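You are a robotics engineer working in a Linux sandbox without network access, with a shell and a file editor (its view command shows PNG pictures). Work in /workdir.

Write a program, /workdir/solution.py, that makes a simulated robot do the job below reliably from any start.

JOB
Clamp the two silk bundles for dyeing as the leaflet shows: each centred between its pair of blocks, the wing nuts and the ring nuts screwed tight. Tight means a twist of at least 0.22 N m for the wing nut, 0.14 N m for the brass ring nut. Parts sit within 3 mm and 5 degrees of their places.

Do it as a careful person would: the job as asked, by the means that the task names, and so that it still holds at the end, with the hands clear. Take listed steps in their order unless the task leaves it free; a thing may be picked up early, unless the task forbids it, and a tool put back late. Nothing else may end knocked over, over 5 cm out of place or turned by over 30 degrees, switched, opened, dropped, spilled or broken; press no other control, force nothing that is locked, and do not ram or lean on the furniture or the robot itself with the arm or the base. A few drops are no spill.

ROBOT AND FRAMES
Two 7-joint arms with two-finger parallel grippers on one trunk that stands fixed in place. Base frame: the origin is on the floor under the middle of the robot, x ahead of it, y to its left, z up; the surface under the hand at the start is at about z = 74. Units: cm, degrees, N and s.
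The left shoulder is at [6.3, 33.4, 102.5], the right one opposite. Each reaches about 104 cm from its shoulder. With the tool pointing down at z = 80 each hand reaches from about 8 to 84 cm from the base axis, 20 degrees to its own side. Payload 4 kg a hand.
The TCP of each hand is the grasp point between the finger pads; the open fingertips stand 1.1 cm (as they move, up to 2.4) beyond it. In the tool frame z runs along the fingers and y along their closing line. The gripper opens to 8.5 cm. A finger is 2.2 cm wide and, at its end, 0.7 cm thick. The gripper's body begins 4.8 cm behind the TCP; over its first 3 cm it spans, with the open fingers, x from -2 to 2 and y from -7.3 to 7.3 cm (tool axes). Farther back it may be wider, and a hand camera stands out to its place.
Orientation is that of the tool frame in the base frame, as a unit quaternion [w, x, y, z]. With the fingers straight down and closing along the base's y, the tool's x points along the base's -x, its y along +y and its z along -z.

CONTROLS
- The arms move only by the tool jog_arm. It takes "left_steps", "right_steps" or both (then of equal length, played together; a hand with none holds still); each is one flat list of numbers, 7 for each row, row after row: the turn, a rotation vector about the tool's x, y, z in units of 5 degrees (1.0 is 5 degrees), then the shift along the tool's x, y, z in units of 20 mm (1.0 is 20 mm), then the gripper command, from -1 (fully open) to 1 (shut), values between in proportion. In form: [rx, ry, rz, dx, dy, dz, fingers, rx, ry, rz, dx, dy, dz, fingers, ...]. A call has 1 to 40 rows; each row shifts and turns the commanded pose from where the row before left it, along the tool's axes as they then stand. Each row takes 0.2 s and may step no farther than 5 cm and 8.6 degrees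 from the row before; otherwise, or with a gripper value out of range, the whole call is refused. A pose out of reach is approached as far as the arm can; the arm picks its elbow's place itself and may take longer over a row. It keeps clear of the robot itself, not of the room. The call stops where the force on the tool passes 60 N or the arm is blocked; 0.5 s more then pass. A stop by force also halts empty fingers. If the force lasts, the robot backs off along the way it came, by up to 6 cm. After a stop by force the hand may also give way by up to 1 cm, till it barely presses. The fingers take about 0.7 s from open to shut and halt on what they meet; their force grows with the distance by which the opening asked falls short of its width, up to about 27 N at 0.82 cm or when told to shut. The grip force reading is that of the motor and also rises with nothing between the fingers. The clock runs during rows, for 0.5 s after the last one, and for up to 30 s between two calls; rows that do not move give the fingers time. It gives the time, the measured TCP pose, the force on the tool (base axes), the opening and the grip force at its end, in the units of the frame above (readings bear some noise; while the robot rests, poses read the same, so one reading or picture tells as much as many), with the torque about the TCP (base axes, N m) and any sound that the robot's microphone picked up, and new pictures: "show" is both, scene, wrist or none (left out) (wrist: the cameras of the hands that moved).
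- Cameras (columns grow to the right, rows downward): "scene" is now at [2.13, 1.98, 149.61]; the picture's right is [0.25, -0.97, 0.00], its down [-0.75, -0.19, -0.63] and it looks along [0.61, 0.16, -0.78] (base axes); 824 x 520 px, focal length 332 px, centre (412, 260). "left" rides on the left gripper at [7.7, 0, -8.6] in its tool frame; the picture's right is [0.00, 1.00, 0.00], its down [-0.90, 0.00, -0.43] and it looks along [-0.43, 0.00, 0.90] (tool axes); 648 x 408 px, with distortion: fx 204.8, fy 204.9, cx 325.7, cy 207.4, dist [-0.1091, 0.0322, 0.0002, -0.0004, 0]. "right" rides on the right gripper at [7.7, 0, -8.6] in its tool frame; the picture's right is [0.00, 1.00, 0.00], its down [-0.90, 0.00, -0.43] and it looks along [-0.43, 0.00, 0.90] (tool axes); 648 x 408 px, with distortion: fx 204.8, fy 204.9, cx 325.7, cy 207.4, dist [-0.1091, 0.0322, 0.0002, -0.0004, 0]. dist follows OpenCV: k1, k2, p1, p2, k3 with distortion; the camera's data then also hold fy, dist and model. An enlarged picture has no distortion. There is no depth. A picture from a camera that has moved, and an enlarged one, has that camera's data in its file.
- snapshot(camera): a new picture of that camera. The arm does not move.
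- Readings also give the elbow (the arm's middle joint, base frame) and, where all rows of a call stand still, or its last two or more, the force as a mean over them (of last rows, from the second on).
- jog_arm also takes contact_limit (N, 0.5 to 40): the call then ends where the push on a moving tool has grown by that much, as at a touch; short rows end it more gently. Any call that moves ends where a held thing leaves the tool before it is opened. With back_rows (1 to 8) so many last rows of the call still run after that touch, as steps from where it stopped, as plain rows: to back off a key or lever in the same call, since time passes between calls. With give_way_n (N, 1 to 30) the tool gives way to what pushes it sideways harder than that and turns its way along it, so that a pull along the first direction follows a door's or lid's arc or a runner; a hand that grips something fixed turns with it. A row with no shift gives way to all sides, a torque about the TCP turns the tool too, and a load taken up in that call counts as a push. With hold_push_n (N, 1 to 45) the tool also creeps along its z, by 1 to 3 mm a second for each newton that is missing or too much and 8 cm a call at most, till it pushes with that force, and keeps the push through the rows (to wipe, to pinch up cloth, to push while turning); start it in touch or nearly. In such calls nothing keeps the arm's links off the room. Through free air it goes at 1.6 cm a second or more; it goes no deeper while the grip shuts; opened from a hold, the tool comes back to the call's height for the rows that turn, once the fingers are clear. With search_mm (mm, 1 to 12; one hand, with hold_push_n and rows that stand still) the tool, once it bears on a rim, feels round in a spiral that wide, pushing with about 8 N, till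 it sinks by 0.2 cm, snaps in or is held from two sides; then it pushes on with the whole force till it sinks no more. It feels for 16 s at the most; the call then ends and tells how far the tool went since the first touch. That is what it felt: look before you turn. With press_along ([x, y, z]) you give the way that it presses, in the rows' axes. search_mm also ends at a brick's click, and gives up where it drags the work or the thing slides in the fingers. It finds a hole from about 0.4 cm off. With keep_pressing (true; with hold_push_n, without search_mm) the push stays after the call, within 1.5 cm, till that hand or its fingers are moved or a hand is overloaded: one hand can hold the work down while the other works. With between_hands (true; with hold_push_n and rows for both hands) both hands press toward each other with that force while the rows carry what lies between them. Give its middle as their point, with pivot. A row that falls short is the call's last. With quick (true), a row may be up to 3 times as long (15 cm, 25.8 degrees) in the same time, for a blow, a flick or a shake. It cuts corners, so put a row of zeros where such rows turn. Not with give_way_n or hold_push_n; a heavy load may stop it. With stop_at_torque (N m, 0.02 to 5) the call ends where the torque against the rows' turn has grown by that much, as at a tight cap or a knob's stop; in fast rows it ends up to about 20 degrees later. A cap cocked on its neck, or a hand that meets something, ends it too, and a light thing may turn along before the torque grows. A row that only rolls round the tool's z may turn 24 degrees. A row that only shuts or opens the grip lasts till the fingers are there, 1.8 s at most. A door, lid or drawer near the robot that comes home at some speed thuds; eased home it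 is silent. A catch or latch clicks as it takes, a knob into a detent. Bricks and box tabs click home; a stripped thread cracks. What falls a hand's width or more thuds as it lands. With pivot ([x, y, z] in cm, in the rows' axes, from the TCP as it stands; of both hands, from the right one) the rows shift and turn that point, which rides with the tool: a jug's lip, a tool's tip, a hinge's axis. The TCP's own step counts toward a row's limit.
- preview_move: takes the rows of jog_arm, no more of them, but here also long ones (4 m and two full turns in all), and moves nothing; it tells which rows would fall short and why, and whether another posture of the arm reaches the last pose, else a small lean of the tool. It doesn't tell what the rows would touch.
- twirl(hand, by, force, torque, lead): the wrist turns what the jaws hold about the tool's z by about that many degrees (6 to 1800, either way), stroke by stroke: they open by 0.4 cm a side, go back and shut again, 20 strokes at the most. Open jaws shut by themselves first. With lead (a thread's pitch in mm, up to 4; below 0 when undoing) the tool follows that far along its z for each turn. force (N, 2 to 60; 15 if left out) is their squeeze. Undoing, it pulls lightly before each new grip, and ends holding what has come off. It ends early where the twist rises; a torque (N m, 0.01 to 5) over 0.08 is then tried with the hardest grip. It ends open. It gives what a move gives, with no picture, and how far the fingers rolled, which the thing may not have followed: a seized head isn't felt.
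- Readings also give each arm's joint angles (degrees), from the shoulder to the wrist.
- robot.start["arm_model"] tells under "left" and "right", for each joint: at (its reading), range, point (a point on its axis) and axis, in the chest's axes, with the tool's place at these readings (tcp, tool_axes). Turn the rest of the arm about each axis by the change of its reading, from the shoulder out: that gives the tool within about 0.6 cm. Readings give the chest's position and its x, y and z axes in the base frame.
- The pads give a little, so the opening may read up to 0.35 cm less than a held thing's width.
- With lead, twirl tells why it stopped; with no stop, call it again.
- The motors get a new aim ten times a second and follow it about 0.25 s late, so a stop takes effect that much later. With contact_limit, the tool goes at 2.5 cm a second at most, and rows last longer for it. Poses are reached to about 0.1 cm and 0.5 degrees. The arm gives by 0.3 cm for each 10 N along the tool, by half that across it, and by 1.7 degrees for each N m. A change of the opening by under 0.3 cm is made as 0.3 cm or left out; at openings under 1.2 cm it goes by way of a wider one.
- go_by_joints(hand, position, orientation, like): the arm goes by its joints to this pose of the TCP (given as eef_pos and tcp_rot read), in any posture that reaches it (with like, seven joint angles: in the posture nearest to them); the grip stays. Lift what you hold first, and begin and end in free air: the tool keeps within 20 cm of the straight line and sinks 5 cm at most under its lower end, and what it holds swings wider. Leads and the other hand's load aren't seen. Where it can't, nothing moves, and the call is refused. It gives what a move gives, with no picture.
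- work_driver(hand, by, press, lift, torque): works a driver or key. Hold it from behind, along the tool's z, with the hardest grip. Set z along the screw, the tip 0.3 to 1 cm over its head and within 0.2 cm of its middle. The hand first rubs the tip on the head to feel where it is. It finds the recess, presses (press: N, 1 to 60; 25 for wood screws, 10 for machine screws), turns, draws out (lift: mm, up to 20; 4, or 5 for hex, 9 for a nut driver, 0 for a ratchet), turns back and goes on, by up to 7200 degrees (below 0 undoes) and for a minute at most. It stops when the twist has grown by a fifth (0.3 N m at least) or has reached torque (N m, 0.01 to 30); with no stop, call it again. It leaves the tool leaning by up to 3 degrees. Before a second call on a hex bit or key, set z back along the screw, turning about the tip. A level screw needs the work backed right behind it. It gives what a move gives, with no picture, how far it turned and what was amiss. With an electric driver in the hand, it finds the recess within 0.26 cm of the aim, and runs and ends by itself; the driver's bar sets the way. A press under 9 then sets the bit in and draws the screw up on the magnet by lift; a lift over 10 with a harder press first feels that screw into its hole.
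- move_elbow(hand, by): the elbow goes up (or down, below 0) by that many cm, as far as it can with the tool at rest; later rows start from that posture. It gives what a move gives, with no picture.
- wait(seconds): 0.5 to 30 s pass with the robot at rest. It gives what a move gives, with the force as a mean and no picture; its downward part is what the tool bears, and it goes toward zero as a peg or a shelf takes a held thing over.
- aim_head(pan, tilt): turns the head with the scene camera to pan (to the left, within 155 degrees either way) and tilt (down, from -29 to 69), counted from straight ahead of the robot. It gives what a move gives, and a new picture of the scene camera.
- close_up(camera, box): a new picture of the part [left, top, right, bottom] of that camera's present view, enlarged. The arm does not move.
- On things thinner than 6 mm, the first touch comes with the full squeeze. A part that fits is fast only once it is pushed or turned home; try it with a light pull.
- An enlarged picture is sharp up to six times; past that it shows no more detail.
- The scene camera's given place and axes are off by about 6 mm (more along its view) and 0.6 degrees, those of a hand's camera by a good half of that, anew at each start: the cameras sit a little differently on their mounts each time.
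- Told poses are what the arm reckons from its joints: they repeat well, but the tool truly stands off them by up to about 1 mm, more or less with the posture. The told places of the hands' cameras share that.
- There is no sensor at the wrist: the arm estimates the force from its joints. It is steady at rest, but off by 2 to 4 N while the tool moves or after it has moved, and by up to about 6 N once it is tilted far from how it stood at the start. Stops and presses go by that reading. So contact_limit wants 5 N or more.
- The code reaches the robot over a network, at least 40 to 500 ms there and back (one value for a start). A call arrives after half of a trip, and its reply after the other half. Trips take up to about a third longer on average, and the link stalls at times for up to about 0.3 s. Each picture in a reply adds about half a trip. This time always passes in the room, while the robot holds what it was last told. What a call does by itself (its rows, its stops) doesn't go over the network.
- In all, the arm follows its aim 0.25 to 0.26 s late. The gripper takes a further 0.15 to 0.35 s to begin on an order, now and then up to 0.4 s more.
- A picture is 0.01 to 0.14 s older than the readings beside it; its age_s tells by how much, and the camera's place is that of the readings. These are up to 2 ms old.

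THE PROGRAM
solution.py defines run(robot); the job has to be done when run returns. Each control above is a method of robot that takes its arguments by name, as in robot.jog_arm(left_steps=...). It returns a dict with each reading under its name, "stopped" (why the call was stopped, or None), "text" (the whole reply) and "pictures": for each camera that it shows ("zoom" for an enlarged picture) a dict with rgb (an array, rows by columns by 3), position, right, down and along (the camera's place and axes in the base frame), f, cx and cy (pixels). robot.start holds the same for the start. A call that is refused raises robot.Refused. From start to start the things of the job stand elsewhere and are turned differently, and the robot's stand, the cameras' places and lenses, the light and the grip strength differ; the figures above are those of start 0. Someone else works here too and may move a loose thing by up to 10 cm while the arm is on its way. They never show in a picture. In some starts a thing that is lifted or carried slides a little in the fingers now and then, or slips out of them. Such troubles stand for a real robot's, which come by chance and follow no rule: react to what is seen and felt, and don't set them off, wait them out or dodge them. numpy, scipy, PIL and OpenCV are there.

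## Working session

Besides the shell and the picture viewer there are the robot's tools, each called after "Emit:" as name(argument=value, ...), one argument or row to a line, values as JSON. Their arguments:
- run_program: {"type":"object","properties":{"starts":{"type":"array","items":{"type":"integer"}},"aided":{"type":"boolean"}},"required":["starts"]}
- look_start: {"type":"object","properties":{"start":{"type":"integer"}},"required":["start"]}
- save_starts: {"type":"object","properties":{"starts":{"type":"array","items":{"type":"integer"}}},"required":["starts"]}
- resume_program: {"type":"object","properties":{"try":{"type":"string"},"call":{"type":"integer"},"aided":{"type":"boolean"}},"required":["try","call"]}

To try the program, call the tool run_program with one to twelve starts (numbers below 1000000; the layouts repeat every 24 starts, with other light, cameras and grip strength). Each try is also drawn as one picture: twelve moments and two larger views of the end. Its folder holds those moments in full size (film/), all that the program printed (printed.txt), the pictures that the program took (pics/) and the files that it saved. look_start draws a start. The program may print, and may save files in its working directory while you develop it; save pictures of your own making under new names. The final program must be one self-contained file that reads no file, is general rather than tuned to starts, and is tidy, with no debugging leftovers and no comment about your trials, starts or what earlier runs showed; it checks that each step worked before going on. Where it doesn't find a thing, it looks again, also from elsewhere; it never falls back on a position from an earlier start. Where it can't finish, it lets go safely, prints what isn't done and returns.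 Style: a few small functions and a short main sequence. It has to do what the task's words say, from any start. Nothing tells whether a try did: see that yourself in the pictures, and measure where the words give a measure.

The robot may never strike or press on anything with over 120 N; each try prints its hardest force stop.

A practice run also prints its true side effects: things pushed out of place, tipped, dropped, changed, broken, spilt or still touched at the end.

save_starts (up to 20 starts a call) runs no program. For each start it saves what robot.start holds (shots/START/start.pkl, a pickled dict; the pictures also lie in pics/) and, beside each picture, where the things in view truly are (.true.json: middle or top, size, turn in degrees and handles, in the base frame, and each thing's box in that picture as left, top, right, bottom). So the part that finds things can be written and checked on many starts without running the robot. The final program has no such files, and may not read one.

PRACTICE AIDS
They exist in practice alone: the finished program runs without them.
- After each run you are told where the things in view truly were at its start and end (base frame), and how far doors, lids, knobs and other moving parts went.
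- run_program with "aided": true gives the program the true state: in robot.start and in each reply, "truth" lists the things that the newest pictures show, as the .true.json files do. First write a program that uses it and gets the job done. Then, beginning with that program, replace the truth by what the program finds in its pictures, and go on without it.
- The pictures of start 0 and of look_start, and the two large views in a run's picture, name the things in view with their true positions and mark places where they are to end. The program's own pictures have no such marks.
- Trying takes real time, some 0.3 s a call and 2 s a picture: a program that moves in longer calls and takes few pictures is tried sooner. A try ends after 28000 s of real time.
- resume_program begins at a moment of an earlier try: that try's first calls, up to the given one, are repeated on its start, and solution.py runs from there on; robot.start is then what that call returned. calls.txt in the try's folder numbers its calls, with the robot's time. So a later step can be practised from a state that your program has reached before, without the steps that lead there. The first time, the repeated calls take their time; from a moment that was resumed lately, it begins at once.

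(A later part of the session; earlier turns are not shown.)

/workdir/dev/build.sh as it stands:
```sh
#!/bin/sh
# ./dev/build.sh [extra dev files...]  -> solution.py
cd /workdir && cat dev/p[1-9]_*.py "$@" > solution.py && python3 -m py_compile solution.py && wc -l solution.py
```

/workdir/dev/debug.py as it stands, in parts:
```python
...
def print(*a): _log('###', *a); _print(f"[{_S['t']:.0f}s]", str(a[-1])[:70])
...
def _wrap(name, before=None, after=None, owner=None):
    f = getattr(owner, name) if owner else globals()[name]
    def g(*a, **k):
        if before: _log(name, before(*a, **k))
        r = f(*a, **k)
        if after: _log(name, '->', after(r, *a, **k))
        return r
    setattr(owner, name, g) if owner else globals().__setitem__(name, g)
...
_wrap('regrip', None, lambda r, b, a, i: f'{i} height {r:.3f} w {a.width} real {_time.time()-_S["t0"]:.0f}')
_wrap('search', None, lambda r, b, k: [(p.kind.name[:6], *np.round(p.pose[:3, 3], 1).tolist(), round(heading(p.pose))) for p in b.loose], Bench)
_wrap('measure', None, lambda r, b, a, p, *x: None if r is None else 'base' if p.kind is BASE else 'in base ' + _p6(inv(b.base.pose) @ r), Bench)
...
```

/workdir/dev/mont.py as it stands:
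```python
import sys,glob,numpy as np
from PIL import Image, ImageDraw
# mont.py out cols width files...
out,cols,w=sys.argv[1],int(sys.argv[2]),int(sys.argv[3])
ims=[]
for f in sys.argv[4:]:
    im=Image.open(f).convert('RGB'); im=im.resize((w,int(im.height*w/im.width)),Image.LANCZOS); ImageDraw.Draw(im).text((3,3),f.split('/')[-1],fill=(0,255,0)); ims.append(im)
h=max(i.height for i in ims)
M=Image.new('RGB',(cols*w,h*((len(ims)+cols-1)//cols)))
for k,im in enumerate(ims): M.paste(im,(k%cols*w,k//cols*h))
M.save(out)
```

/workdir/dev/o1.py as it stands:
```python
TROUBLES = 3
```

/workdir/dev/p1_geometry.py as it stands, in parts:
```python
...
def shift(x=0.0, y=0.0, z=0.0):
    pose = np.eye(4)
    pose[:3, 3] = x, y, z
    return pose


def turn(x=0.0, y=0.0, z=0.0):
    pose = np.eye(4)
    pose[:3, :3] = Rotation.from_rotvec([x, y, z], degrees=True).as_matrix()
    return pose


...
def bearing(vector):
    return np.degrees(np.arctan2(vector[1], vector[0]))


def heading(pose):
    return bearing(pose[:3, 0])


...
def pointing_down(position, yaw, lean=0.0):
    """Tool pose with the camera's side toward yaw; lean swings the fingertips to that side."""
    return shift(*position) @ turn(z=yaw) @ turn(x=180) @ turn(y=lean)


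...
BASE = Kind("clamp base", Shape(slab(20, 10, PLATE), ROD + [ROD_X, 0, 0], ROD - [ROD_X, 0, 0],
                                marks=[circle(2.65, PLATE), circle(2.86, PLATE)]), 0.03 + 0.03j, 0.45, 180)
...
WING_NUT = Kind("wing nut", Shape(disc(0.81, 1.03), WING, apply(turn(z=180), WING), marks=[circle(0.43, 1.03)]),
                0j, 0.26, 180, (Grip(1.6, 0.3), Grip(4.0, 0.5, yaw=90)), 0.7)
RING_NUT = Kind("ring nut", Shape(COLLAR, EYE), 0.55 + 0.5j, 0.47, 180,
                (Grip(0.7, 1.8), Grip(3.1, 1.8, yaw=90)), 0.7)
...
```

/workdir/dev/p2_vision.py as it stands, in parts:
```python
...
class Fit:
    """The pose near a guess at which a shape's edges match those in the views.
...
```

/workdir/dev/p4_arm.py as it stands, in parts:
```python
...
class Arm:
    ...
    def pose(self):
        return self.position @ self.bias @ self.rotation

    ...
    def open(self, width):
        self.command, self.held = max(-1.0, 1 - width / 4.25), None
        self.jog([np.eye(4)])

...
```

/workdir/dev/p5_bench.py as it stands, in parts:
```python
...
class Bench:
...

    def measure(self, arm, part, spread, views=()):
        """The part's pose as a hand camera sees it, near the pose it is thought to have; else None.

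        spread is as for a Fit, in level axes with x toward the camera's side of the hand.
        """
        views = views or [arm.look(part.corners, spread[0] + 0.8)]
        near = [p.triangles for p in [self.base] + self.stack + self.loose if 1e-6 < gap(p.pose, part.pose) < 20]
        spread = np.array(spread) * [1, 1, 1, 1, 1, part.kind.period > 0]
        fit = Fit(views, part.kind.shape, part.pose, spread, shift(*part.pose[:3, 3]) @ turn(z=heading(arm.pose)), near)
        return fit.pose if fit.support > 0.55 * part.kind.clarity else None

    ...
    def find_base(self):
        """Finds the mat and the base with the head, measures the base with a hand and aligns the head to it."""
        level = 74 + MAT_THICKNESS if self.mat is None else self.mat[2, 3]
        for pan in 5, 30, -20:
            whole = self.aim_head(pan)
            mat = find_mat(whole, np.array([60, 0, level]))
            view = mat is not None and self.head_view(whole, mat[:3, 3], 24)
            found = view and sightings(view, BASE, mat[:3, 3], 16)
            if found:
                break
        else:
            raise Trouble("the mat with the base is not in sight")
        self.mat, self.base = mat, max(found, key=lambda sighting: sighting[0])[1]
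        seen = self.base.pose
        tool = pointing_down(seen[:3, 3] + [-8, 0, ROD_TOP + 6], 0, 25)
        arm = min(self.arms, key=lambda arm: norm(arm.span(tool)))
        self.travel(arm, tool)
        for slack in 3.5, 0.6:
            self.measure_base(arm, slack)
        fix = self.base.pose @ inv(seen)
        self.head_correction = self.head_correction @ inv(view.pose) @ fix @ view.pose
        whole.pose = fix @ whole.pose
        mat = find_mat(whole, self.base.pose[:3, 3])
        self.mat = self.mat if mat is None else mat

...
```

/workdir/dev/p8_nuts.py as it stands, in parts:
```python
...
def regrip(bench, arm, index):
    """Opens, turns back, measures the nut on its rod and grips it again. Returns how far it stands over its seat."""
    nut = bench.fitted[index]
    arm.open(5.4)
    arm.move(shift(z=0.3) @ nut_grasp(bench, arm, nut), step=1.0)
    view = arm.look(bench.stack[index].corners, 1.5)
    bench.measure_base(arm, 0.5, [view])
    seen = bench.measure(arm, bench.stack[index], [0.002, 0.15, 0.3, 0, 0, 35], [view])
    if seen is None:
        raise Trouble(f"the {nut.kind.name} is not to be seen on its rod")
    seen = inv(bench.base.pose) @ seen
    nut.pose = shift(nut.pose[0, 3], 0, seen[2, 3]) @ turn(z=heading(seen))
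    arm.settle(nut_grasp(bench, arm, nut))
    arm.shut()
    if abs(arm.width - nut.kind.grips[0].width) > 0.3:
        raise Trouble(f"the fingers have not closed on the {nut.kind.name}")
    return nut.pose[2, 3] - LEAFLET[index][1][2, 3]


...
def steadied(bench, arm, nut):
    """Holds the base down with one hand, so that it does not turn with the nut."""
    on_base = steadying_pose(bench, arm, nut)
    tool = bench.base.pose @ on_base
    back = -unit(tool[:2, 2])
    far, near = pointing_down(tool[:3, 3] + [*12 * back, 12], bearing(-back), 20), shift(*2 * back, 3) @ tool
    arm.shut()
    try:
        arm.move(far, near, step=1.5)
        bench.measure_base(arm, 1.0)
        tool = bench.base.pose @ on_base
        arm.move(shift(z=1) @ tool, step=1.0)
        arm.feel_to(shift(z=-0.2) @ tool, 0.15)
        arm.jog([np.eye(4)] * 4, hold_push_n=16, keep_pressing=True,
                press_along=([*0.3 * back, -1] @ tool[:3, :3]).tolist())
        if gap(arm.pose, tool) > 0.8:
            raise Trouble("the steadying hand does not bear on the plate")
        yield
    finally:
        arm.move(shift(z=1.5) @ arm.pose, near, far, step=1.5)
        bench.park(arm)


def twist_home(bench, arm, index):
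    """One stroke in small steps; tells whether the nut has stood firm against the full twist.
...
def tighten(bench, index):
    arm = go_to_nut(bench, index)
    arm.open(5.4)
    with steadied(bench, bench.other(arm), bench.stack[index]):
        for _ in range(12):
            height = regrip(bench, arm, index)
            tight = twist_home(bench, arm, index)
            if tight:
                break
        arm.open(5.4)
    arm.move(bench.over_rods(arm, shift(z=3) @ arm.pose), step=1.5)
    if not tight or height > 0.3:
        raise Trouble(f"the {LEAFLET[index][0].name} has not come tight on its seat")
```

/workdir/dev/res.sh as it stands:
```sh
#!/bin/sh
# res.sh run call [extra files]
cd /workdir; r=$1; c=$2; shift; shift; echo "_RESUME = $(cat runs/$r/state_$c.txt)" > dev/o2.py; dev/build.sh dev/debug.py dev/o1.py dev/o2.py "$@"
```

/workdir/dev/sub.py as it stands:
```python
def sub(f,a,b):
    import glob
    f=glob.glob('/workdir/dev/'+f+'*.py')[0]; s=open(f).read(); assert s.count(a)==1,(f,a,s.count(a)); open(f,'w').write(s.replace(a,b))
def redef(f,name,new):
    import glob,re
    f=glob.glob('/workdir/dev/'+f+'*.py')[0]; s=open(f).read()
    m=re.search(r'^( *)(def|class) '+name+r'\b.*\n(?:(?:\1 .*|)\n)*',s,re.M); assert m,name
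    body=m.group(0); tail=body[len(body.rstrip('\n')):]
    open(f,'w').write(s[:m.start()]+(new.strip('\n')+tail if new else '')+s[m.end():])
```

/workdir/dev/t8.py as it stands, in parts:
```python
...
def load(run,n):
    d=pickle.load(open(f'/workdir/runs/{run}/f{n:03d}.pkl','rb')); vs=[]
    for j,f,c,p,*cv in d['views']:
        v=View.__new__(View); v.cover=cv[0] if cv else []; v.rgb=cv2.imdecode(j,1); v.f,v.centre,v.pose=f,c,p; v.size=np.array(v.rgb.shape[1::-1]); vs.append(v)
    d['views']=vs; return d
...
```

View /workdir/runs/019_start31/film.png

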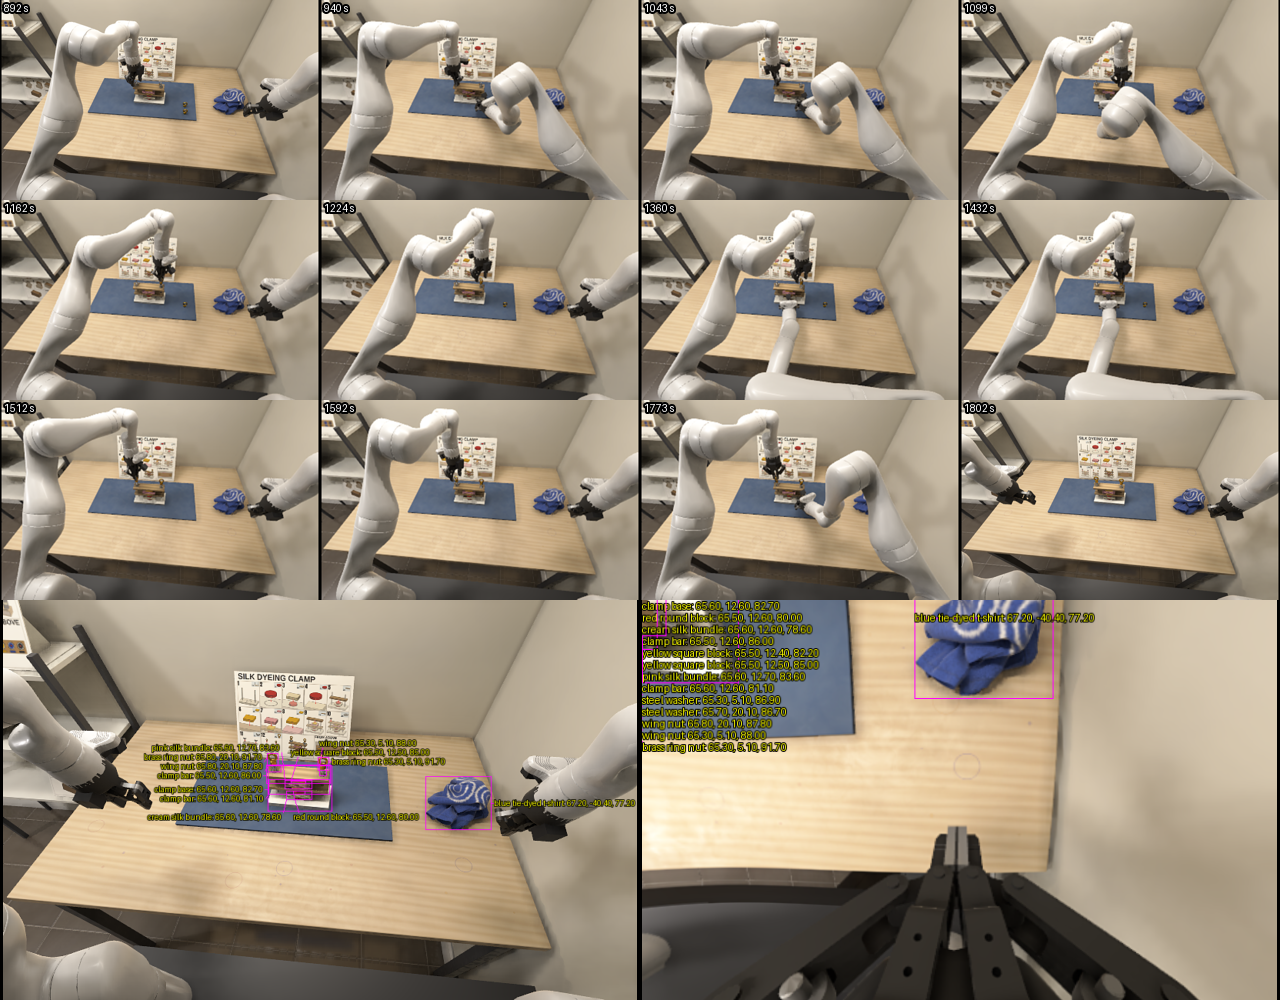

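```bash
cd /workdir; cat dev/lg.sh; grep -v "fit[0-9]* base\|measure ->" runs/019_start31/log.txt | cut -c1-150 | sed 's/ j \[.*\]//' | head -150
```

```text
#!/bin/sh
# lg.sh run t0 t1 [width]
awk -v a=$2 -v b=$3 '{t=substr($1,2)+0; if(t>=a&&t<=b)print}' /workdir/runs/$1/log.txt | grep -v "measure -> base" | sed 's/  */ /g' | cut -c1-${4:-150}
[896s c6]   fit2 wing s=0.44 at [65.98 20.28 87.18] y57.7 t0.1 d -0.00 -0.03 0.08 r 0.0 0.0 0.1
[903s c12] regrip -> 11 height 0.182 w 1.6 real 12
[903s c12] tighten STATE n=12
[920s c19]    jog r [60.01, 5.81, 78.67] F [-0.2, -0.6, 14.4] Mz -0.01 w 0.0 
[921s c23]   fit5 wing s=0.40 at [65.97 20.3  87.13] y57.8 t0.1 d -0.00 -0.02 0.01 r -0.0 -0.0 0.1
[928s c29] regrip -> 11 height 0.189 w 1.6 real 48
[958s c52]   fit7 wing s=0.36 at [65.98 20.34 87.09] y-131.9 t0.1 d -0.00 -0.02 -0.07 r -0.0 0.0 0.5
[962s c55] regrip -> 11 height 0.119 w 1.6 real 145
[990s c77]   fit9 wing s=0.35 at [65.96 20.3  87.05] y49.1 t0.1 d -0.00 -0.02 -0.06 r 0.0 -0.0 0.6
[994s c80] regrip -> 11 height 0.056 w 1.6 real 226
[1022s c102]   fit11 wing s=0.25 at [65.97 20.32 86.99] y-118.9 t0.1 d -0.00 -0.03 -0.05 r -0.0 0.0 11.8
[1028s c106] regrip -> 11 height 0.004 w 1.57 real 326
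[1078s c137]    >> ['right hand out of reach, approached as far as the arm can: row 32 (row 32: the arm would meet the other arm; short by 1.5 cm and 
[1088s c142]    jog r [59.68, 12.63, 78.68] F [0.0, -0.1, 14.4] Mz -0.03 w 0.0 
[1090s c146]   fit15 wing s=0.38 at [65.51  5.28 86.98] y46.5 t0.2 d 0.00 0.05 0.00 r -0.0 0.0 0.7
[1096s c151] regrip -> 10 height 0.041 w 1.6 real 466
[1108s c158]    >> ['right hand out of reach, approached as far as the arm can: row 13 (row 13: the arm would meet the other arm; short by 1.2 cm and 
[1109s c159]    >> ['right hand out of reach, approached as far as the arm can: row 1 (row 1: the arm would meet the other arm; short by 2.0 cm and 0.
[1115s c161] plan STATE n=12
[1115s c161] take ring nut left at [ 55.89 -10.84  74.8 ] grasp [-0.   -0.    4.19] lean 0 roll -48>-66  real 498
[1123s c165]   fit16 ring s=0.65 at [ 55.58 -10.47  75.01] y90.0 t0.5 d -0.36 -0.31 0.20 r 0.1 0.5 0.1
[1132s c171] take -> True w 0.67
[1135s c174]   fit17 ring s=0.62 at [65.61  6.73 92.93] y88.1 t0.2 d -0.01 -0.00 -0.04 r 0.0 0.0 -0.2
[1135s c174]   fit18 ring s=0.61 at [65.61  6.73 92.93] y88.1 t0.2 d -0.01 -0.00 -0.04 r -0.1 0.1 -0.2
[1135s c174]   fit19 ring s=0.60 at [65.62  6.73 92.92] y88.8 t0.4 d -0.01 -0.02 -0.05 r 0.5 0.2 0.4
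[1145s c182]    jog l [65.46, 5.23, 94.65] F [-4.2, 2.8, 4.5] Mz 0.04 w 0.67 
[1152s c186]   fit22 ring s=0.53 at [65.56  5.27 90.31] y45.6 t0.2 d 0.00 -0.00 -0.02 r -0.0 -0.0 1.1
[1157s c188] regrip -> 12 height 0.679 w 0.67 real 558
[1162s c189]    jog l [65.45, 5.21, 94.39] F [-0.3, 1.1, 6.7] Mz -0.04 w 0.67 
[1169s c193]   fit24 ring s=0.55 at [65.55  5.25 90.28] y-134.8 t0.1 d 0.00 -0.00 -0.03 r 0.0 0.0 -0.0
[1176s c198] regrip -> 12 height 0.650 w 0.67 real 591
[1181s c199]    jog l [65.46, 5.23, 94.35] F [-1.3, 1.9, 5.8] Mz -0.03 w 0.67 
[1188s c203]   fit26 ring s=0.53 at [65.55  5.21 90.2 ] y45.4 t0.1 d 0.00 -0.00 -0.07 r 0.0 0.0 0.9
[1195s c209] regrip -> 12 height 0.576 w 0.67 real 624
[1207s c214]   fit28 ring s=0.54 at [65.48  5.26 90.14] y-135.9 t0.2 d 0.00 0.00 -0.06 r 0.0 0.0 0.1
[1212s c216] regrip -> 12 height 0.513 w 0.67 real 647
[1224s c221]   fit30 ring s=0.53 at [65.42  5.21 90.08] y45.7 t0.2 d 0.00 -0.00 -0.07 r 0.0 0.0 0.7
[1229s c224] regrip -> 12 height 0.445 w 0.73 real 672
[1241s c229]   fit32 ring s=0.51 at [65.42  5.18 89.99] y-135.2 t0.2 d 0.00 0.00 -0.09 r 0.0 -0.0 0.1
[1247s c234] regrip -> 12 height 0.355 w 0.67 real 698
[1259s c239]   fit34 ring s=0.52 at [65.26  5.1  89.91] y44.7 t0.1 d 0.00 0.01 -0.08 r -0.0 0.0 0.2
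[1266s c243] regrip -> 12 height 0.274 w 0.67 real 726
[1277s c248]   fit36 ring s=0.51 at [65.25  5.04 89.89] y-135.1 t0.1 d 0.00 0.01 -0.03 r 0.0 -0.0 -0.4
[1285s c254] regrip -> 12 height 0.242 w 0.67 real 756
[1297s c259]   fit38 ring s=0.52 at [65.25  5.01 89.83] y44.3 t0.1 d 0.00 0.01 -0.05 r -0.0 0.0 0.5
[1304s c265] regrip -> 12 height 0.196 w 0.67 real 788
[1304s c265] tighten STATE n=13
[1325s c273]    jog r [59.23, 12.16, 78.7] F [1.3, -0.2, 15.9] Mz 0.11 w 0.0 
[1326s c277]   fit41 ring s=0.51 at [65.24  4.99 89.76] y43.5 t0.1 d 0.00 0.01 -0.06 r -0.0 0.0 -0.7
[1332s c281] regrip -> 12 height 0.138 w 0.67 real 830
[1360s c303]   fit43 ring s=0.52 at [65.23  5.03 89.75] y-136.8 t0.1 d 0.00 0.01 -0.01 r 0.0 -0.0 -0.8
[1366s c306] regrip -> 12 height 0.127 w 0.67 real 924
[1394s c328]   fit45 ring s=0.52 at [65.2   5.05 89.67] y42.3 t0.1 d 0.00 0.07 -0.11 r 0.0 0.0 -0.9
[1399s c331] regrip -> 12 height 0.020 w 0.67 real 1028
[1427s c353]   fit47 ring s=0.51 at [65.2   5.02 89.59] y-137.9 t0.1 d 0.00 0.08 -0.09 r -0.0 0.0 -0.5
[1432s c357] regrip -> 12 height -0.071 w 0.67 real 1115
[1463s c377] plan STATE n=13
[1463s c377] take ring nut left at [ 61.43 -10.76  74.81] grasp [-0.   -0.    4.19] lean 0 roll -50>-78  real 1172
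[1469s c381]   fit48 ring s=0.63 at [ 61.08 -10.45  75.02] y90.2 t0.5 d -0.31 -0.34 0.21 r -0.1 0.5 -1.2
[1480s c390] take -> True w 0.67
[1484s c393]   fit49 ring s=0.54 at [65.43 21.61 92.91] y89.5 t0.2 d -0.03 -0.02 -0.01 r -0.0 0.0 0.3
[1484s c393]   fit50 ring s=0.56 at [65.44 21.61 92.91] y89.6 t0.4 d -0.02 -0.02 -0.00 r 0.4 0.2 0.5
[1484s c393]   fit51 ring s=0.56 at [65.44 21.61 92.92] y89.7 t0.4 d -0.01 -0.02 0.00 r 0.5 0.3 0.5
[1493s c400]    jog l [65.36, 19.99, 94.59] F [-1.1, 0.4, 4.1] Mz -0.04 w 0.67 
[1500s c404]   fit54 ring s=0.55 at [65.44 20.05 90.38] y58.7 t0.1 d 0.00 0.04 0.04 r 0.0 0.0 0.9
[1507s c410] regrip -> 13 height 0.742 w 0.67 real 1225
[1512s c411]    jog l [65.45, 20.09, 94.53] F [-0.6, 1.8, 4.5] Mz -0.12 w 0.67 
[1519s c415]   fit56 ring s=0.55 at [65.52 20.03 90.31] y-123.4 t0.1 d 0.00 0.06 -0.08 r -0.0 -0.0 0.1
[1524s c418] regrip -> 13 height 0.661 w 0.67 real 1253
[1530s c419]    jog l [65.44, 19.96, 94.47] F [-1.7, 0.9, 7.1] Mz -0.17 w 0.67 
[1537s c423]   fit58 ring s=0.54 at [65.55 20.03 90.25] y57.9 t0.1 d 0.00 0.04 -0.06 r -0.0 -0.0 0.4
[1541s c426] regrip -> 13 height 0.605 w 0.67 real 1278
[1553s c431]   fit60 ring s=0.57 at [65.6  20.04 90.2 ] y-122.6 t0.1 d 0.00 0.05 -0.03 r -0.0 -0.0 -0.2
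[1558s c433] regrip -> 13 height 0.577 w 0.67 real 1299
[1570s c438]   fit62 ring s=0.54 at [65.68 20.03 90.14] y56.7 t0.1 d 0.00 -0.00 -0.07 r -0.0 0.0 -0.2
[1574s c440] regrip -> 13 height 0.505 w 0.67 real 1319
[1586s c445]   fit64 ring s=0.56 at [65.67 20.04 90.1 ] y-123.0 t0.1 d 0.00 0.02 -0.05 r 0.0 0.0 0.3
[1594s c451] regrip -> 13 height 0.460 w 0.67 real 1347
[1606s c456]   fit66 ring s=0.55 at [65.72 20.06 90.03] y57.1 t0.1 d 0.00 -0.00 -0.06 r 0.0 0.0 0.2
[1614s c462] regrip -> 13 height 0.400 w 0.67 real 1378
[1626s c467]   fit68 ring s=0.58 at [65.68 20.08 89.96] y-122.7 t0.1 d 0.00 0.00 -0.06 r 0.0 -0.0 -0.0
[1634s c473] regrip -> 13 height 0.339 w 0.67 real 1407
[1646s c478]   fit70 ring s=0.56 at [65.68 20.06 89.86] y57.3 t0.1 d 0.00 0.04 -0.10 r -0.0 -0.0 0.2
[1653s c484] regrip -> 13 height 0.238 w 0.67 real 1432
[1666s c489]   fit72 ring s=0.57 at [65.78 20.05 89.81] y-122.6 t0.1 d 0.00 -0.01 -0.03 r 0.0 0.0 -0.0
[1673s c495] regrip -> 13 height 0.211 w 0.67 real 1456
[1673s c495] tighten STATE n=14
[1689s c502]    jog r [60.04, 5.77, 78.85] F [-1.4, 0.9, 15.3] Mz 0.18 w 0.0 
[1691s c506]   fit75 ring s=0.54 at [65.75 20.05 89.79] y-122.5 t0.2 d 0.00 0.06 -0.02 r -0.0 0.0 0.1
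[1696s c509] regrip -> 13 height 0.193 w 0.67 real 1486
[1725s c532]   fit77 ring s=0.52 at [65.78 20.08 89.73] y47.1 t0.1 d 0.00 0.07 -0.12 r -0.0 -0.0 -0.4
[1734s c537] regrip -> 13 height 0.077 w 0.67 real 1585
[1762s c559]   fit79 ring s=0.52 at [65.86 20.09 89.75] y-132.3 t0.2 d 0.00 0.03 0.05 r 0.0 0.0 0.3
[1768s c563] regrip -> 13 height 0.126 w 0.67 real 1666
[1802s c585] ### The clamp is built and tight.
[1802s c585] ### END real 1727
```

```bash
cd /workdir; cat > /tmp/e.py <<'EOF'
exec(open('dev/sub.py').read())
sub('p8', "far, near = pointing_down(tool[:3, 3] + [*12 * back, 12], bearing(-back), 20), shift(*2 * back, 3) @ tool",
          "far, near = pointing_down(tool[:3, 3] + [*13 * back, 10], bearing(-back), 30), shift(*2 * back, 3) @ tool")
sub('p5', """        self.mat, self.base = mat, max(found, key=lambda sighting: sighting[0])[1]
        seen = self.base.pose
""", """        self.mat, self.base = mat, max(found, key=lambda sighting: sighting[0])[1]
        ways = [self.base.pose @ spin for spin in BASE.spins]
        self.base.pose = seen = max(ways, key=lambda pose: pose[1, 0] * pose[1, 3])    # x away from the robot's middle
""")
EOF
python3 /tmp/e.py
python3 - <<'EOF'
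s=open('/workdir/dev/debug.py').read()
s=s.replace("_wrap('search',", """_TW = []
_turn_nut0 = turn_nut
def turn_nut(b, a, i, angle, **k):
    _turn_nut0(b, a, i, angle, **k); _TW.append(f'{a.twist:.2f}/{a.width:.2f}')
_wrap('twist_home', lambda *a: _TW.clear() or '', lambda r, *a: f'{r} ' + ' '.join(_TW))
_wrap('search',""")
open('/workdir/dev/debug.py','w').write(s)
EOF
ls runs/019_start31/state*; tail -3 runs/019_start31/calls.txt | cut -c1-200; head -3 runs/019_start31/calls.txt | cut -c1-200; grep -n "go_by_joints" runs/019_start31/calls.txt | tail -5 | cut -c1-100
```

```text
runs/019_start31/state_12.txt
runs/019_start31/state_161.txt
runs/019_start31/state_265.txt
runs/019_start31/state_377.txt
runs/019_start31/state_495.txt
1131 1796.9 s jog_arm
1132 1800.7 s jog_arm
1133 1801.5 s go_by_joints
1 7.4 s go_by_joints
2 14.6 s go_by_joints
3 15.9 s jog_arm
677:677 1060.1 s go_by_joints
708:708 1113.6 s go_by_joints
924:924 1461.8 s go_by_joints
1130:1130 1795.8 s go_by_joints
1133:1133 1801.5 s go_by_joints
```

```bash
cd /workdir; cat > dev/e10.py <<'EOF'
_LAST = 0
def _AFTER(b):
    tighten(b, 11); tighten(b, 10); tighten(b, 11); tighten(b, 10)
EOF
dev/res.sh 019_start31 161 dev/e10.py
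```

```text
1408 solution.py
```

Emit:
resume_program(
  try="runs/019_start31",
  call=709,
)

```text
start 31: the program crashed; ended at 1236 s after 75 calls; force stops 0; side effects: clamp nut0 is still touched; picture: runs/020_start31/film.png
truly, at the start (base frame, cm): clamp base middle [65.9, 12.9, 82.7], turned 89.0 degrees; red round block middle [77.5, -1.0, 75.4], turned 90.0 degrees; red round block middle [68.4, -9.8, 75.4], turned 64.0 degrees; cream silk bundle middle [57.5, 34.0, 75.8], turned 93.0 degrees; clamp bar middle [77.5, 39.0, 75.5], turned 90.0 degrees; yellow square block middle [77.5, -11.0, 75.4], turned 90.0 degrees; yellow square block middle [68.0, -1.0, 75.4], turned 90.0 degrees; pink silk bundle middle [58.3, 45.9, 75.8], turned -4.0 degrees; clamp bar middle [67.4, 42.7, 75.5], turned -97.0 degrees; steel washer middle [77.5, 20.5, 75.8], turned 90.0 degrees; steel washer middle [77.5, 12.5, 75.8], turned 90.0 degrees; wing nut middle [61.0, -0.5, 75.8], turned 90.0 degrees; brass ring nut middle [61.0, -10.5, 77.0], turned 90.0 degrees; wing nut middle [56.4, 1.0, 75.8], turned -141.0 degrees; brass ring nut middle [55.5, -10.5, 77.0], turned 90.0 degrees; blue work board middle [67.0, 16.5, 74.8], turned -90.0 degrees
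truly, at the end (base frame, cm): clamp base middle [64.2, 12.9, 82.7], turned 76.0 degrees; red round block middle [64.2, 13.0, 80.0], turned 46.0 degrees; cream silk bundle middle [64.3, 13.0, 78.6], turned 76.0 degrees; clamp bar middle [64.2, 13.0, 86.0], turned -104.0 degrees; yellow square block middle [64.2, 12.9, 85.0], turned 76.0 degrees; pink silk bundle middle [64.3, 13.1, 83.6], turned -104.0 degrees; clamp bar middle [64.3, 13.0, 81.1], turned 76.0 degrees; steel washer middle [62.4, 5.7, 86.9], turned 2.0 degrees; steel washer middle [66.0, 20.2, 86.7], turned -14.0 degrees; wing nut middle [66.0, 20.2, 87.8], turned 76.0 degrees; brass ring nut middle [61.0, -10.4, 77.0], turned 90.0 degrees; wing nut middle [62.4, 5.6, 88.0], turned -165.0 degrees; brass ring nut middle [55.5, -10.4, 77.0], turned 90.0 degrees; blue work board middle [67.0, 16.6, 74.8], turned -90.0 degrees; clamp leaflet middle [94.0, 18.2, 87.3], turned -90.0 degrees; blue tie-dyed t-shirt middle [67.2, -40.4, 77.2], its own corners (two of the hem, then the upper outer ends) [[75.1, -39.9, 74.1], [67.9, -40.9, 74.1], [62.2, -30.6, 74.1], [72.7, -48.1, 74.1]], the middle of its top edge [58.8, -38.2, 74.5], 20% lying open
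[1121s] The clamp is built and tight.
Traceback (most recent call last):
  File "solution.py", line 1402, in run
    if _AFTER: _AFTER(_S['bench'])
               ~~~~~~^^^^^^^^^^^^^
  File "solution.py", line 1408, in _AFTER
    tighten(b, 11); tighten(b, 10); tighten(b, 11); tighten(b, 10)
                                    ~~~~~~~^^^^^^^
  File "solution.py", line 1360, in g
    r = f(*a, **k)
  File "solution.py", line 1203, in tighten
    height = regrip(bench, arm, index)
  File "solution.py", line 1360, in g
    r = f(*a, **k)
  File "solution.py", line 1105, in regrip
    raise Trouble(f"the fingers have not closed on the {nut.kind.name}")
<run_path>.Trouble: the fingers have not closed on the wing nut
```

```bash
cd /workdir; grep -v "fit[0-9]* base\|measure ->" runs/020_start31/log.txt | cut -c1-250 | sed 's/ j \[.*\]//' | head -150
```

```text
[1121s c4] ### The clamp is built and tight.
[1121s c4] tighten STATE n=12
[1141s c15]    jog r [60.0, 5.91, 78.67] F [-1.3, 0.0, 13.5] Mz 0.41 w 0.0 
[1143s c19]   fit4 wing s=0.24 at [65.95 20.35 86.94] y59.8 t0.1 d -0.00 -0.02 -0.02 r -0.0 -0.0 0.5
[1147s c22] regrip -> 11 height -0.021 w 1.57 real 546
[1147s c22] twist_home 
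[1148s c23] twist_home -> True 1.46/1.99
[1159s c28] tighten STATE n=12
[1181s c40]    jog r [59.81, 12.56, 78.7] F [-2.4, -2.6, 16.5] Mz 0.06 w 0.0 
[1183s c44]   fit8 wing s=0.27 at [65.57  5.26 87.08] y30.6 t0.2 d -0.00 0.05 0.07 r 0.0 -0.0 26.9
[1187s c46] regrip -> 10 height 0.109 w 1.6 real 598
[1187s c46] twist_home 
[1192s c50] twist_home -> True -0.05/1.57 -0.04/1.48 0.53/1.57 0.70/1.57
[1203s c55] tighten STATE n=12
[1222s c66]    jog r [60.12, 5.88, 78.66] F [-1.2, 0.3, 15.5] Mz 0.26 w 0.0 
[1225s c70]   fit12 wing s=0.21 at [66.07 20.32 86.91] y51.2 t0.2 d -0.00 -0.03 -0.01 r 0.0 0.0 -0.1
```

```bash
cd /workdir; grep "fit[0-9]* base" runs/020_start31/log.txt | cut -c1-120; python3 dev/mont.py /tmp/m.png 2 640 runs/020_start31/f004.jpg runs/020_start31/f008.jpg runs/020_start31/f012.jpg runs/019_start31/f011.jpg runs/019_start31/f009.jpg runs/019_start31/f047.jpg
```

```text
[1126s c8]   fit1 base s=0.51 at [65.76 12.72 74.9 ] y88.6 t0.1 d -0.07 -0.05 0.04 r 0.1 -0.0 -0.0
[1135s c12]   fit2 base s=0.48 at [65.47 12.62 74.79] y88.3 t0.3 d -0.29 0.09 -0.11 r -0.3 0.2 -0.3
[1143s c19]   fit3 base s=0.43 at [65.76 12.77 74.9 ] y88.6 t0.1 d 0.28 -0.17 0.11 r -0.1 -0.1 0.3
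[1164s c32]   fit5 base s=0.57 at [65.8  12.76 74.87] y88.3 t0.2 d 0.03 -0.01 -0.02 r -0.2 0.1 -0.3
[1176s c37]   fit6 base s=0.40 at [65.55 12.62 74.69] y88.2 t0.4 d -0.27 -0.10 -0.18 r -0.3 0.3 -0.0
[1183s c44]   fit7 base s=0.43 at [65.79 12.76 74.88] y88.3 t0.2 d 0.25 0.13 0.19 r -0.2 0.1 0.0
[1207s c59]   fit9 base s=0.53 at [65.85 12.71 74.95] y88.2 t0.1 d -0.01 -0.07 0.07 r 0.1 0.1 -0.1
[1217s c63]   fit10 base s=0.49 at [65.56 12.59 74.81] y88.0 t0.3 d -0.31 0.08 -0.15 r -0.3 0.2 -0.2
[1225s c70]   fit11 base s=0.43 at [65.84 12.74 74.89] y88.2 t0.2 d 0.29 -0.13 0.08 r -0.2 -0.1 0.3
```

View /tmp/m.png

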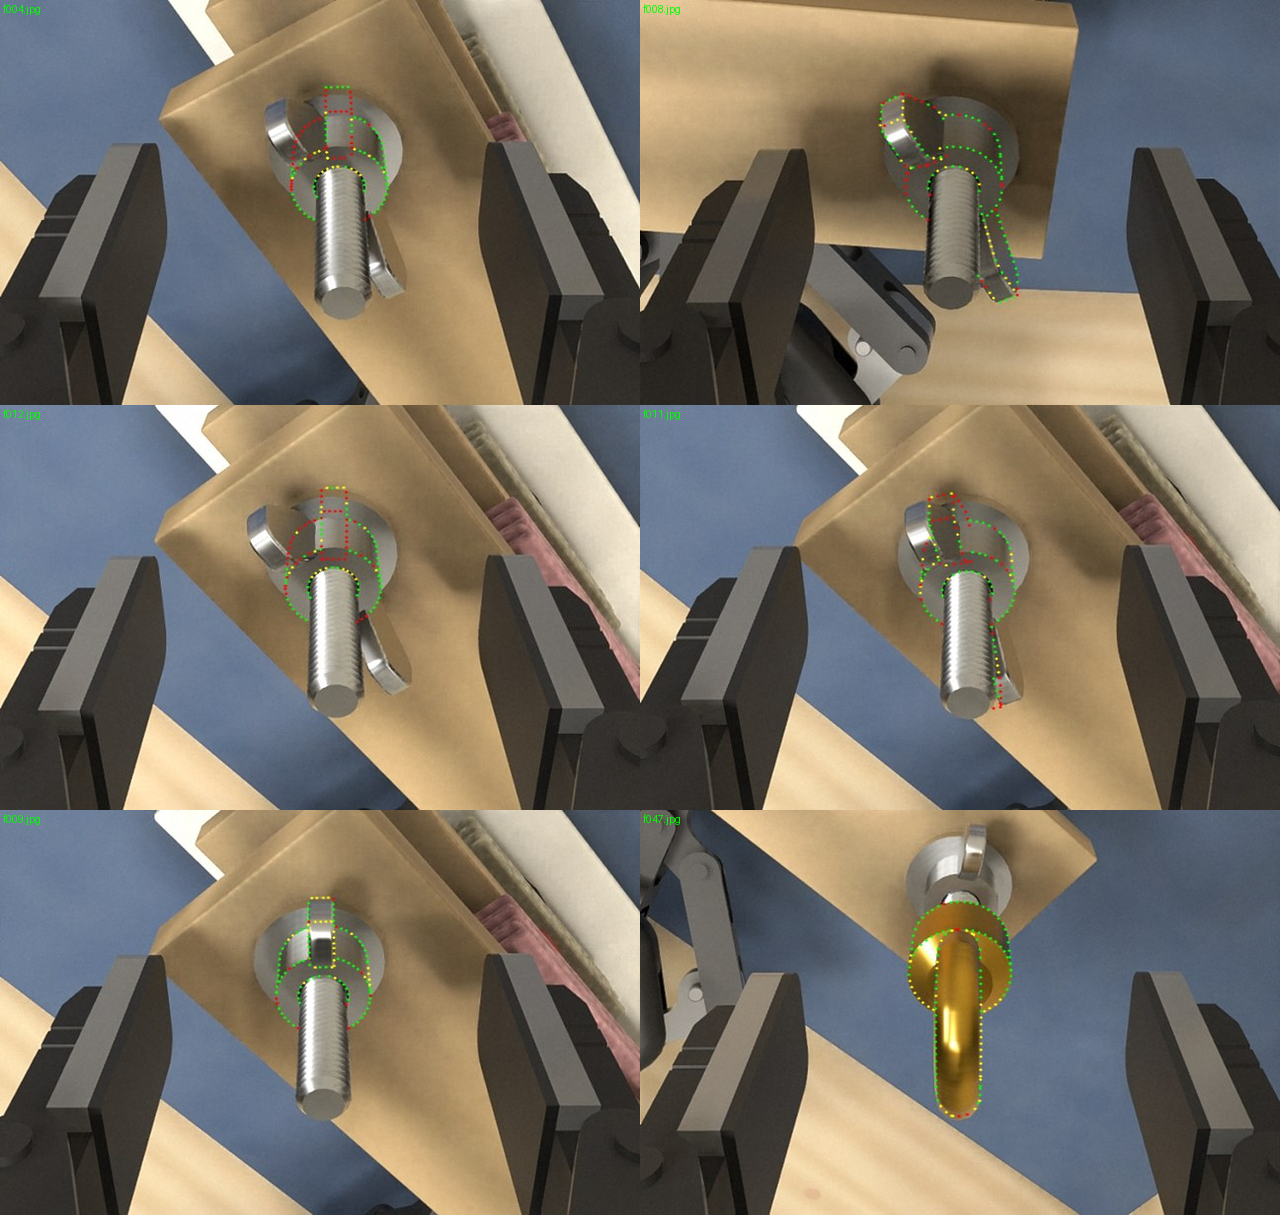

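```bash
cd /workdir; cat dev/t8.py | head -40; cat dev/t9.py; cat > /tmp/t.py <<'EOF'
exec(open('dev/t8.py').read())
import time
for run,n in (('020_start31',4),('020_start31',8),('020_start31',12),('019_start31',11),('019_start31',9),('019_start31',47)):
    d=load(run,n); shape=(WING_NUT if d['name']=='wing' else RING_NUT).shape
    t=time.time()
    fits=[Fit(d['views'],shape,d['guess']@turn(z=a),[0.002,0.15,0.3,0,0,10],d['frame'],d['cover']) for a in range(-30,75,15)]
    print(run,n,' '.join(f'{heading(f.pose):.0f}:{f.support:.2f}:{f.pose[2,3]:.2f}' for f in fits), round(time.time()-t,1))
EOF
python3 /tmp/t.py
```

```text
exec(open('/workdir/dev/t1.py').read().split("if __name__=='__main__'")[0])
def load(run,n):
    d=pickle.load(open(f'/workdir/runs/{run}/f{n:03d}.pkl','rb')); vs=[]
    for j,f,c,p,*cv in d['views']:
        v=View.__new__(View); v.cover=cv[0] if cv else []; v.rgb=cv2.imdecode(j,1); v.f,v.centre,v.pose=f,c,p; v.size=np.array(v.rgb.shape[1::-1]); vs.append(v)
    d['views']=vs; return d
def tune(make,p,Fs,steps=(.1,.05,.02)):
    def score(p,keep=False):
        sh=make(**p); tot=[]
        for F in Fs:
            G=Fit.__new__(Fit); G.views,G.shape,G.cover,G.spread,G.frame=F.views,sh,F.cover,F.spread,F.frame; G.local=F.local
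            s,m=G.refine(getattr(F,'m',None) if hasattr(F,'m') else F.m0); tot.append(s)
            if keep: F.pose=G.poses(m)[0]; F.shape=sh; F.m=m; F.support=s
        return np.mean(tot)
    for F in Fs:
        T=inv(F.frame)@F.pose@inv(F.local); F.m0=np.r_[T[:3,3],rotation_of(T)]/np.maximum(F.spread,1e-9)*(F.spread>0)
    best=score(p,True); print(best)
    for st in steps:
        for it in range(2):
            for k in p:
                for s in (1,-1):
                    while True:
                        q=dict(p); q[k]+=s*st; sc=score(q)
                        if sc>best: p,best=q,sc
                        else: break
            best=score(p,True)
    print({k:round(v,3) for k,v in p.items()},best)
    return p
if __name__=='__main__':
    mk=lambda L,W,H:Shape(slab(L,W,H))
    for ns,z in ([13],74.86),([37],74.86),([38],74.86),([19],77.67),([34],77.67),([20],77.67):
        Fs=[]
        for n in ns:
            d=load('014_start113',n); g=levelled(d['pose']); g[2,3]=z
            Fs.append(Fit(d['views'],mk(8,5.7,1.8),g,[.6,.6,0,0,0,3],cover=d['cover']))
        tune(mk,dict(L=8,W=5.7,H=1.8),Fs); print([F.pose[:3,3] for F in Fs])
import glob
exec(''.join(open(f).read() for f in sorted(glob.glob('/workdir/dev/p[1-9]_*.py'))))
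import pickle,time,json,sys,types
np.set_printoptions(precision=2, suppress=True, linewidth=200)
_KINDS = {k.name: k for k in globals().values() if isinstance(k,Kind)}
def state(run,n):
    d=eval(open(f'/workdir/runs/{run}/state_{n}.txt').read()); b=Bench(types.SimpleNamespace(start=pickle.load(open('/workdir/shots/0/start.pkl','rb'))))
    up = lambda L: [Part(_KINDS[k], np.array(p)) for k, p in L]
    b.mat, b.base = np.array(d['mat']), Part(BASE, np.array(d['base'])); b.loose, b.rails, b.fitted = up(d['loose']), up(d['rails']), up(d['fitted']); return b
0.583224104450437
{'L': 7.87, 'W': 5.7, 'H': 1.8} 0.6942888790126308
[array([56.25 , 13.975, 74.86 ])]
0.5215305444383532
{'L': 7.86, 'W': 5.7, 'H': 1.82} 0.6412338861546225
[array([ 68.548, -28.385,  74.86 ])]
0.5093510846581907
{'L': 7.88, 'W': 5.7, 'H': 1.8} 0.6285685652562153
[array([ 68.535, -28.391,  74.86 ])]
0.3905646779912005
{'L': 7.73, 'W': 5.7, 'H': 1.8} 0.4474309509317931
[array([64.175, -0.907, 77.67 ])]
0.36894176680946644
{'L': 7.88, 'W': 5.7, 'H': 1.75} 0.44704026538060226
[array([63.563, -0.242, 77.67 ])]
0.3477358727807945
{'L': 7.78, 'W': 5.7, 'H': 1.82} 0.4175912423235418
[array([64.376, -0.655, 77.67 ])]
020_start31 4 38:0.18:86.93 52:0.22:86.96 60:0.24:86.94 75:0.23:86.92 89:0.35:86.93 100:0.18:86.92 112:0.15:86.93 2.0
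020_start31 8 -17:0.10:87.07 -7:0.13:87.07 1:0.16:87.08 31:0.26:87.08 31:0.26:87.08 41:0.13:87.08 68:0.10:87.08 2.0
020_start31 12 33:0.16:86.90 44:0.21:86.91 51:0.21:86.92 58:0.20:86.92 88:0.33:86.90 88:0.33:86.90 99:0.17:86.90 1.9
019_start31 11 -150:0.18:86.98 -134:0.23:86.98 -119:0.24:86.99 -106:0.31:86.98 -106:0.31:86.98 -93:0.18:86.98 -72:0.14:86.99 1.9
019_start31 9 32:0.22:87.05 38:0.27:87.05 49:0.35:87.06 49:0.35:87.06 66:0.21:87.05 85:0.15:87.05 112:0.13:87.06 1.8
019_start31 47 -155:0.34:89.59 -138:0.50:89.59 -137:0.50:89.59 -137:0.50:89.59 -117:0.31:89.59 -98:0.22:89.59 -77:0.18:89.59 2.4
```

```bash
cd /workdir; cat > /tmp/e.py <<'EOF'
exec(open('dev/sub.py').read())
sub('p5', "def measure(self, arm, part, spread, views=()):", "def measure(self, arm, part, spread, views=(), yaws=(0,)):")
sub('p5', """        spread is as for a Fit, in level axes with x toward the camera's side of the hand.
""", """        spread is as for a Fit, in level axes with x toward the camera's side of the hand; the part
        is tried turned by each of the yaws.
""")
sub('p5', """        fit = Fit(views, part.kind.shape, part.pose, spread, shift(*part.pose[:3, 3]) @ turn(z=heading(arm.pose)), near)
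""", """        frame = shift(*part.pose[:3, 3]) @ turn(z=heading(arm.pose))
        fits = [Fit(views, part.kind.shape, part.pose @ turn(z=yaw), spread, frame, near) for yaw in yaws]
        fit = max(fits, key=lambda fit: fit.support)
""")
sub('p8', "[0.002, 0.15, 0.3, 0, 0, 35], [view])", "[0.002, 0.15, 0.3, 0, 0, 10], [view], range(-15, 46, 15))")
sub('p8', """        for _ in range(12):
            height = regrip(bench, arm, index)
            tight = twist_home(bench, arm, index)
            if tight:
                break
        arm.open(5.4)
""", """        try:
            for _ in range(12):
                height = regrip(bench, arm, index)
                tight = twist_home(bench, arm, index)
                if tight:
                    break
        finally:
            arm.open(5.4)
""")
EOF
python3 /tmp/e.py; echo "TROUBLES = 5" > dev/o1.py; dev/build.sh dev/debug.py dev/o1.py
```

```text
1409 solution.py
```

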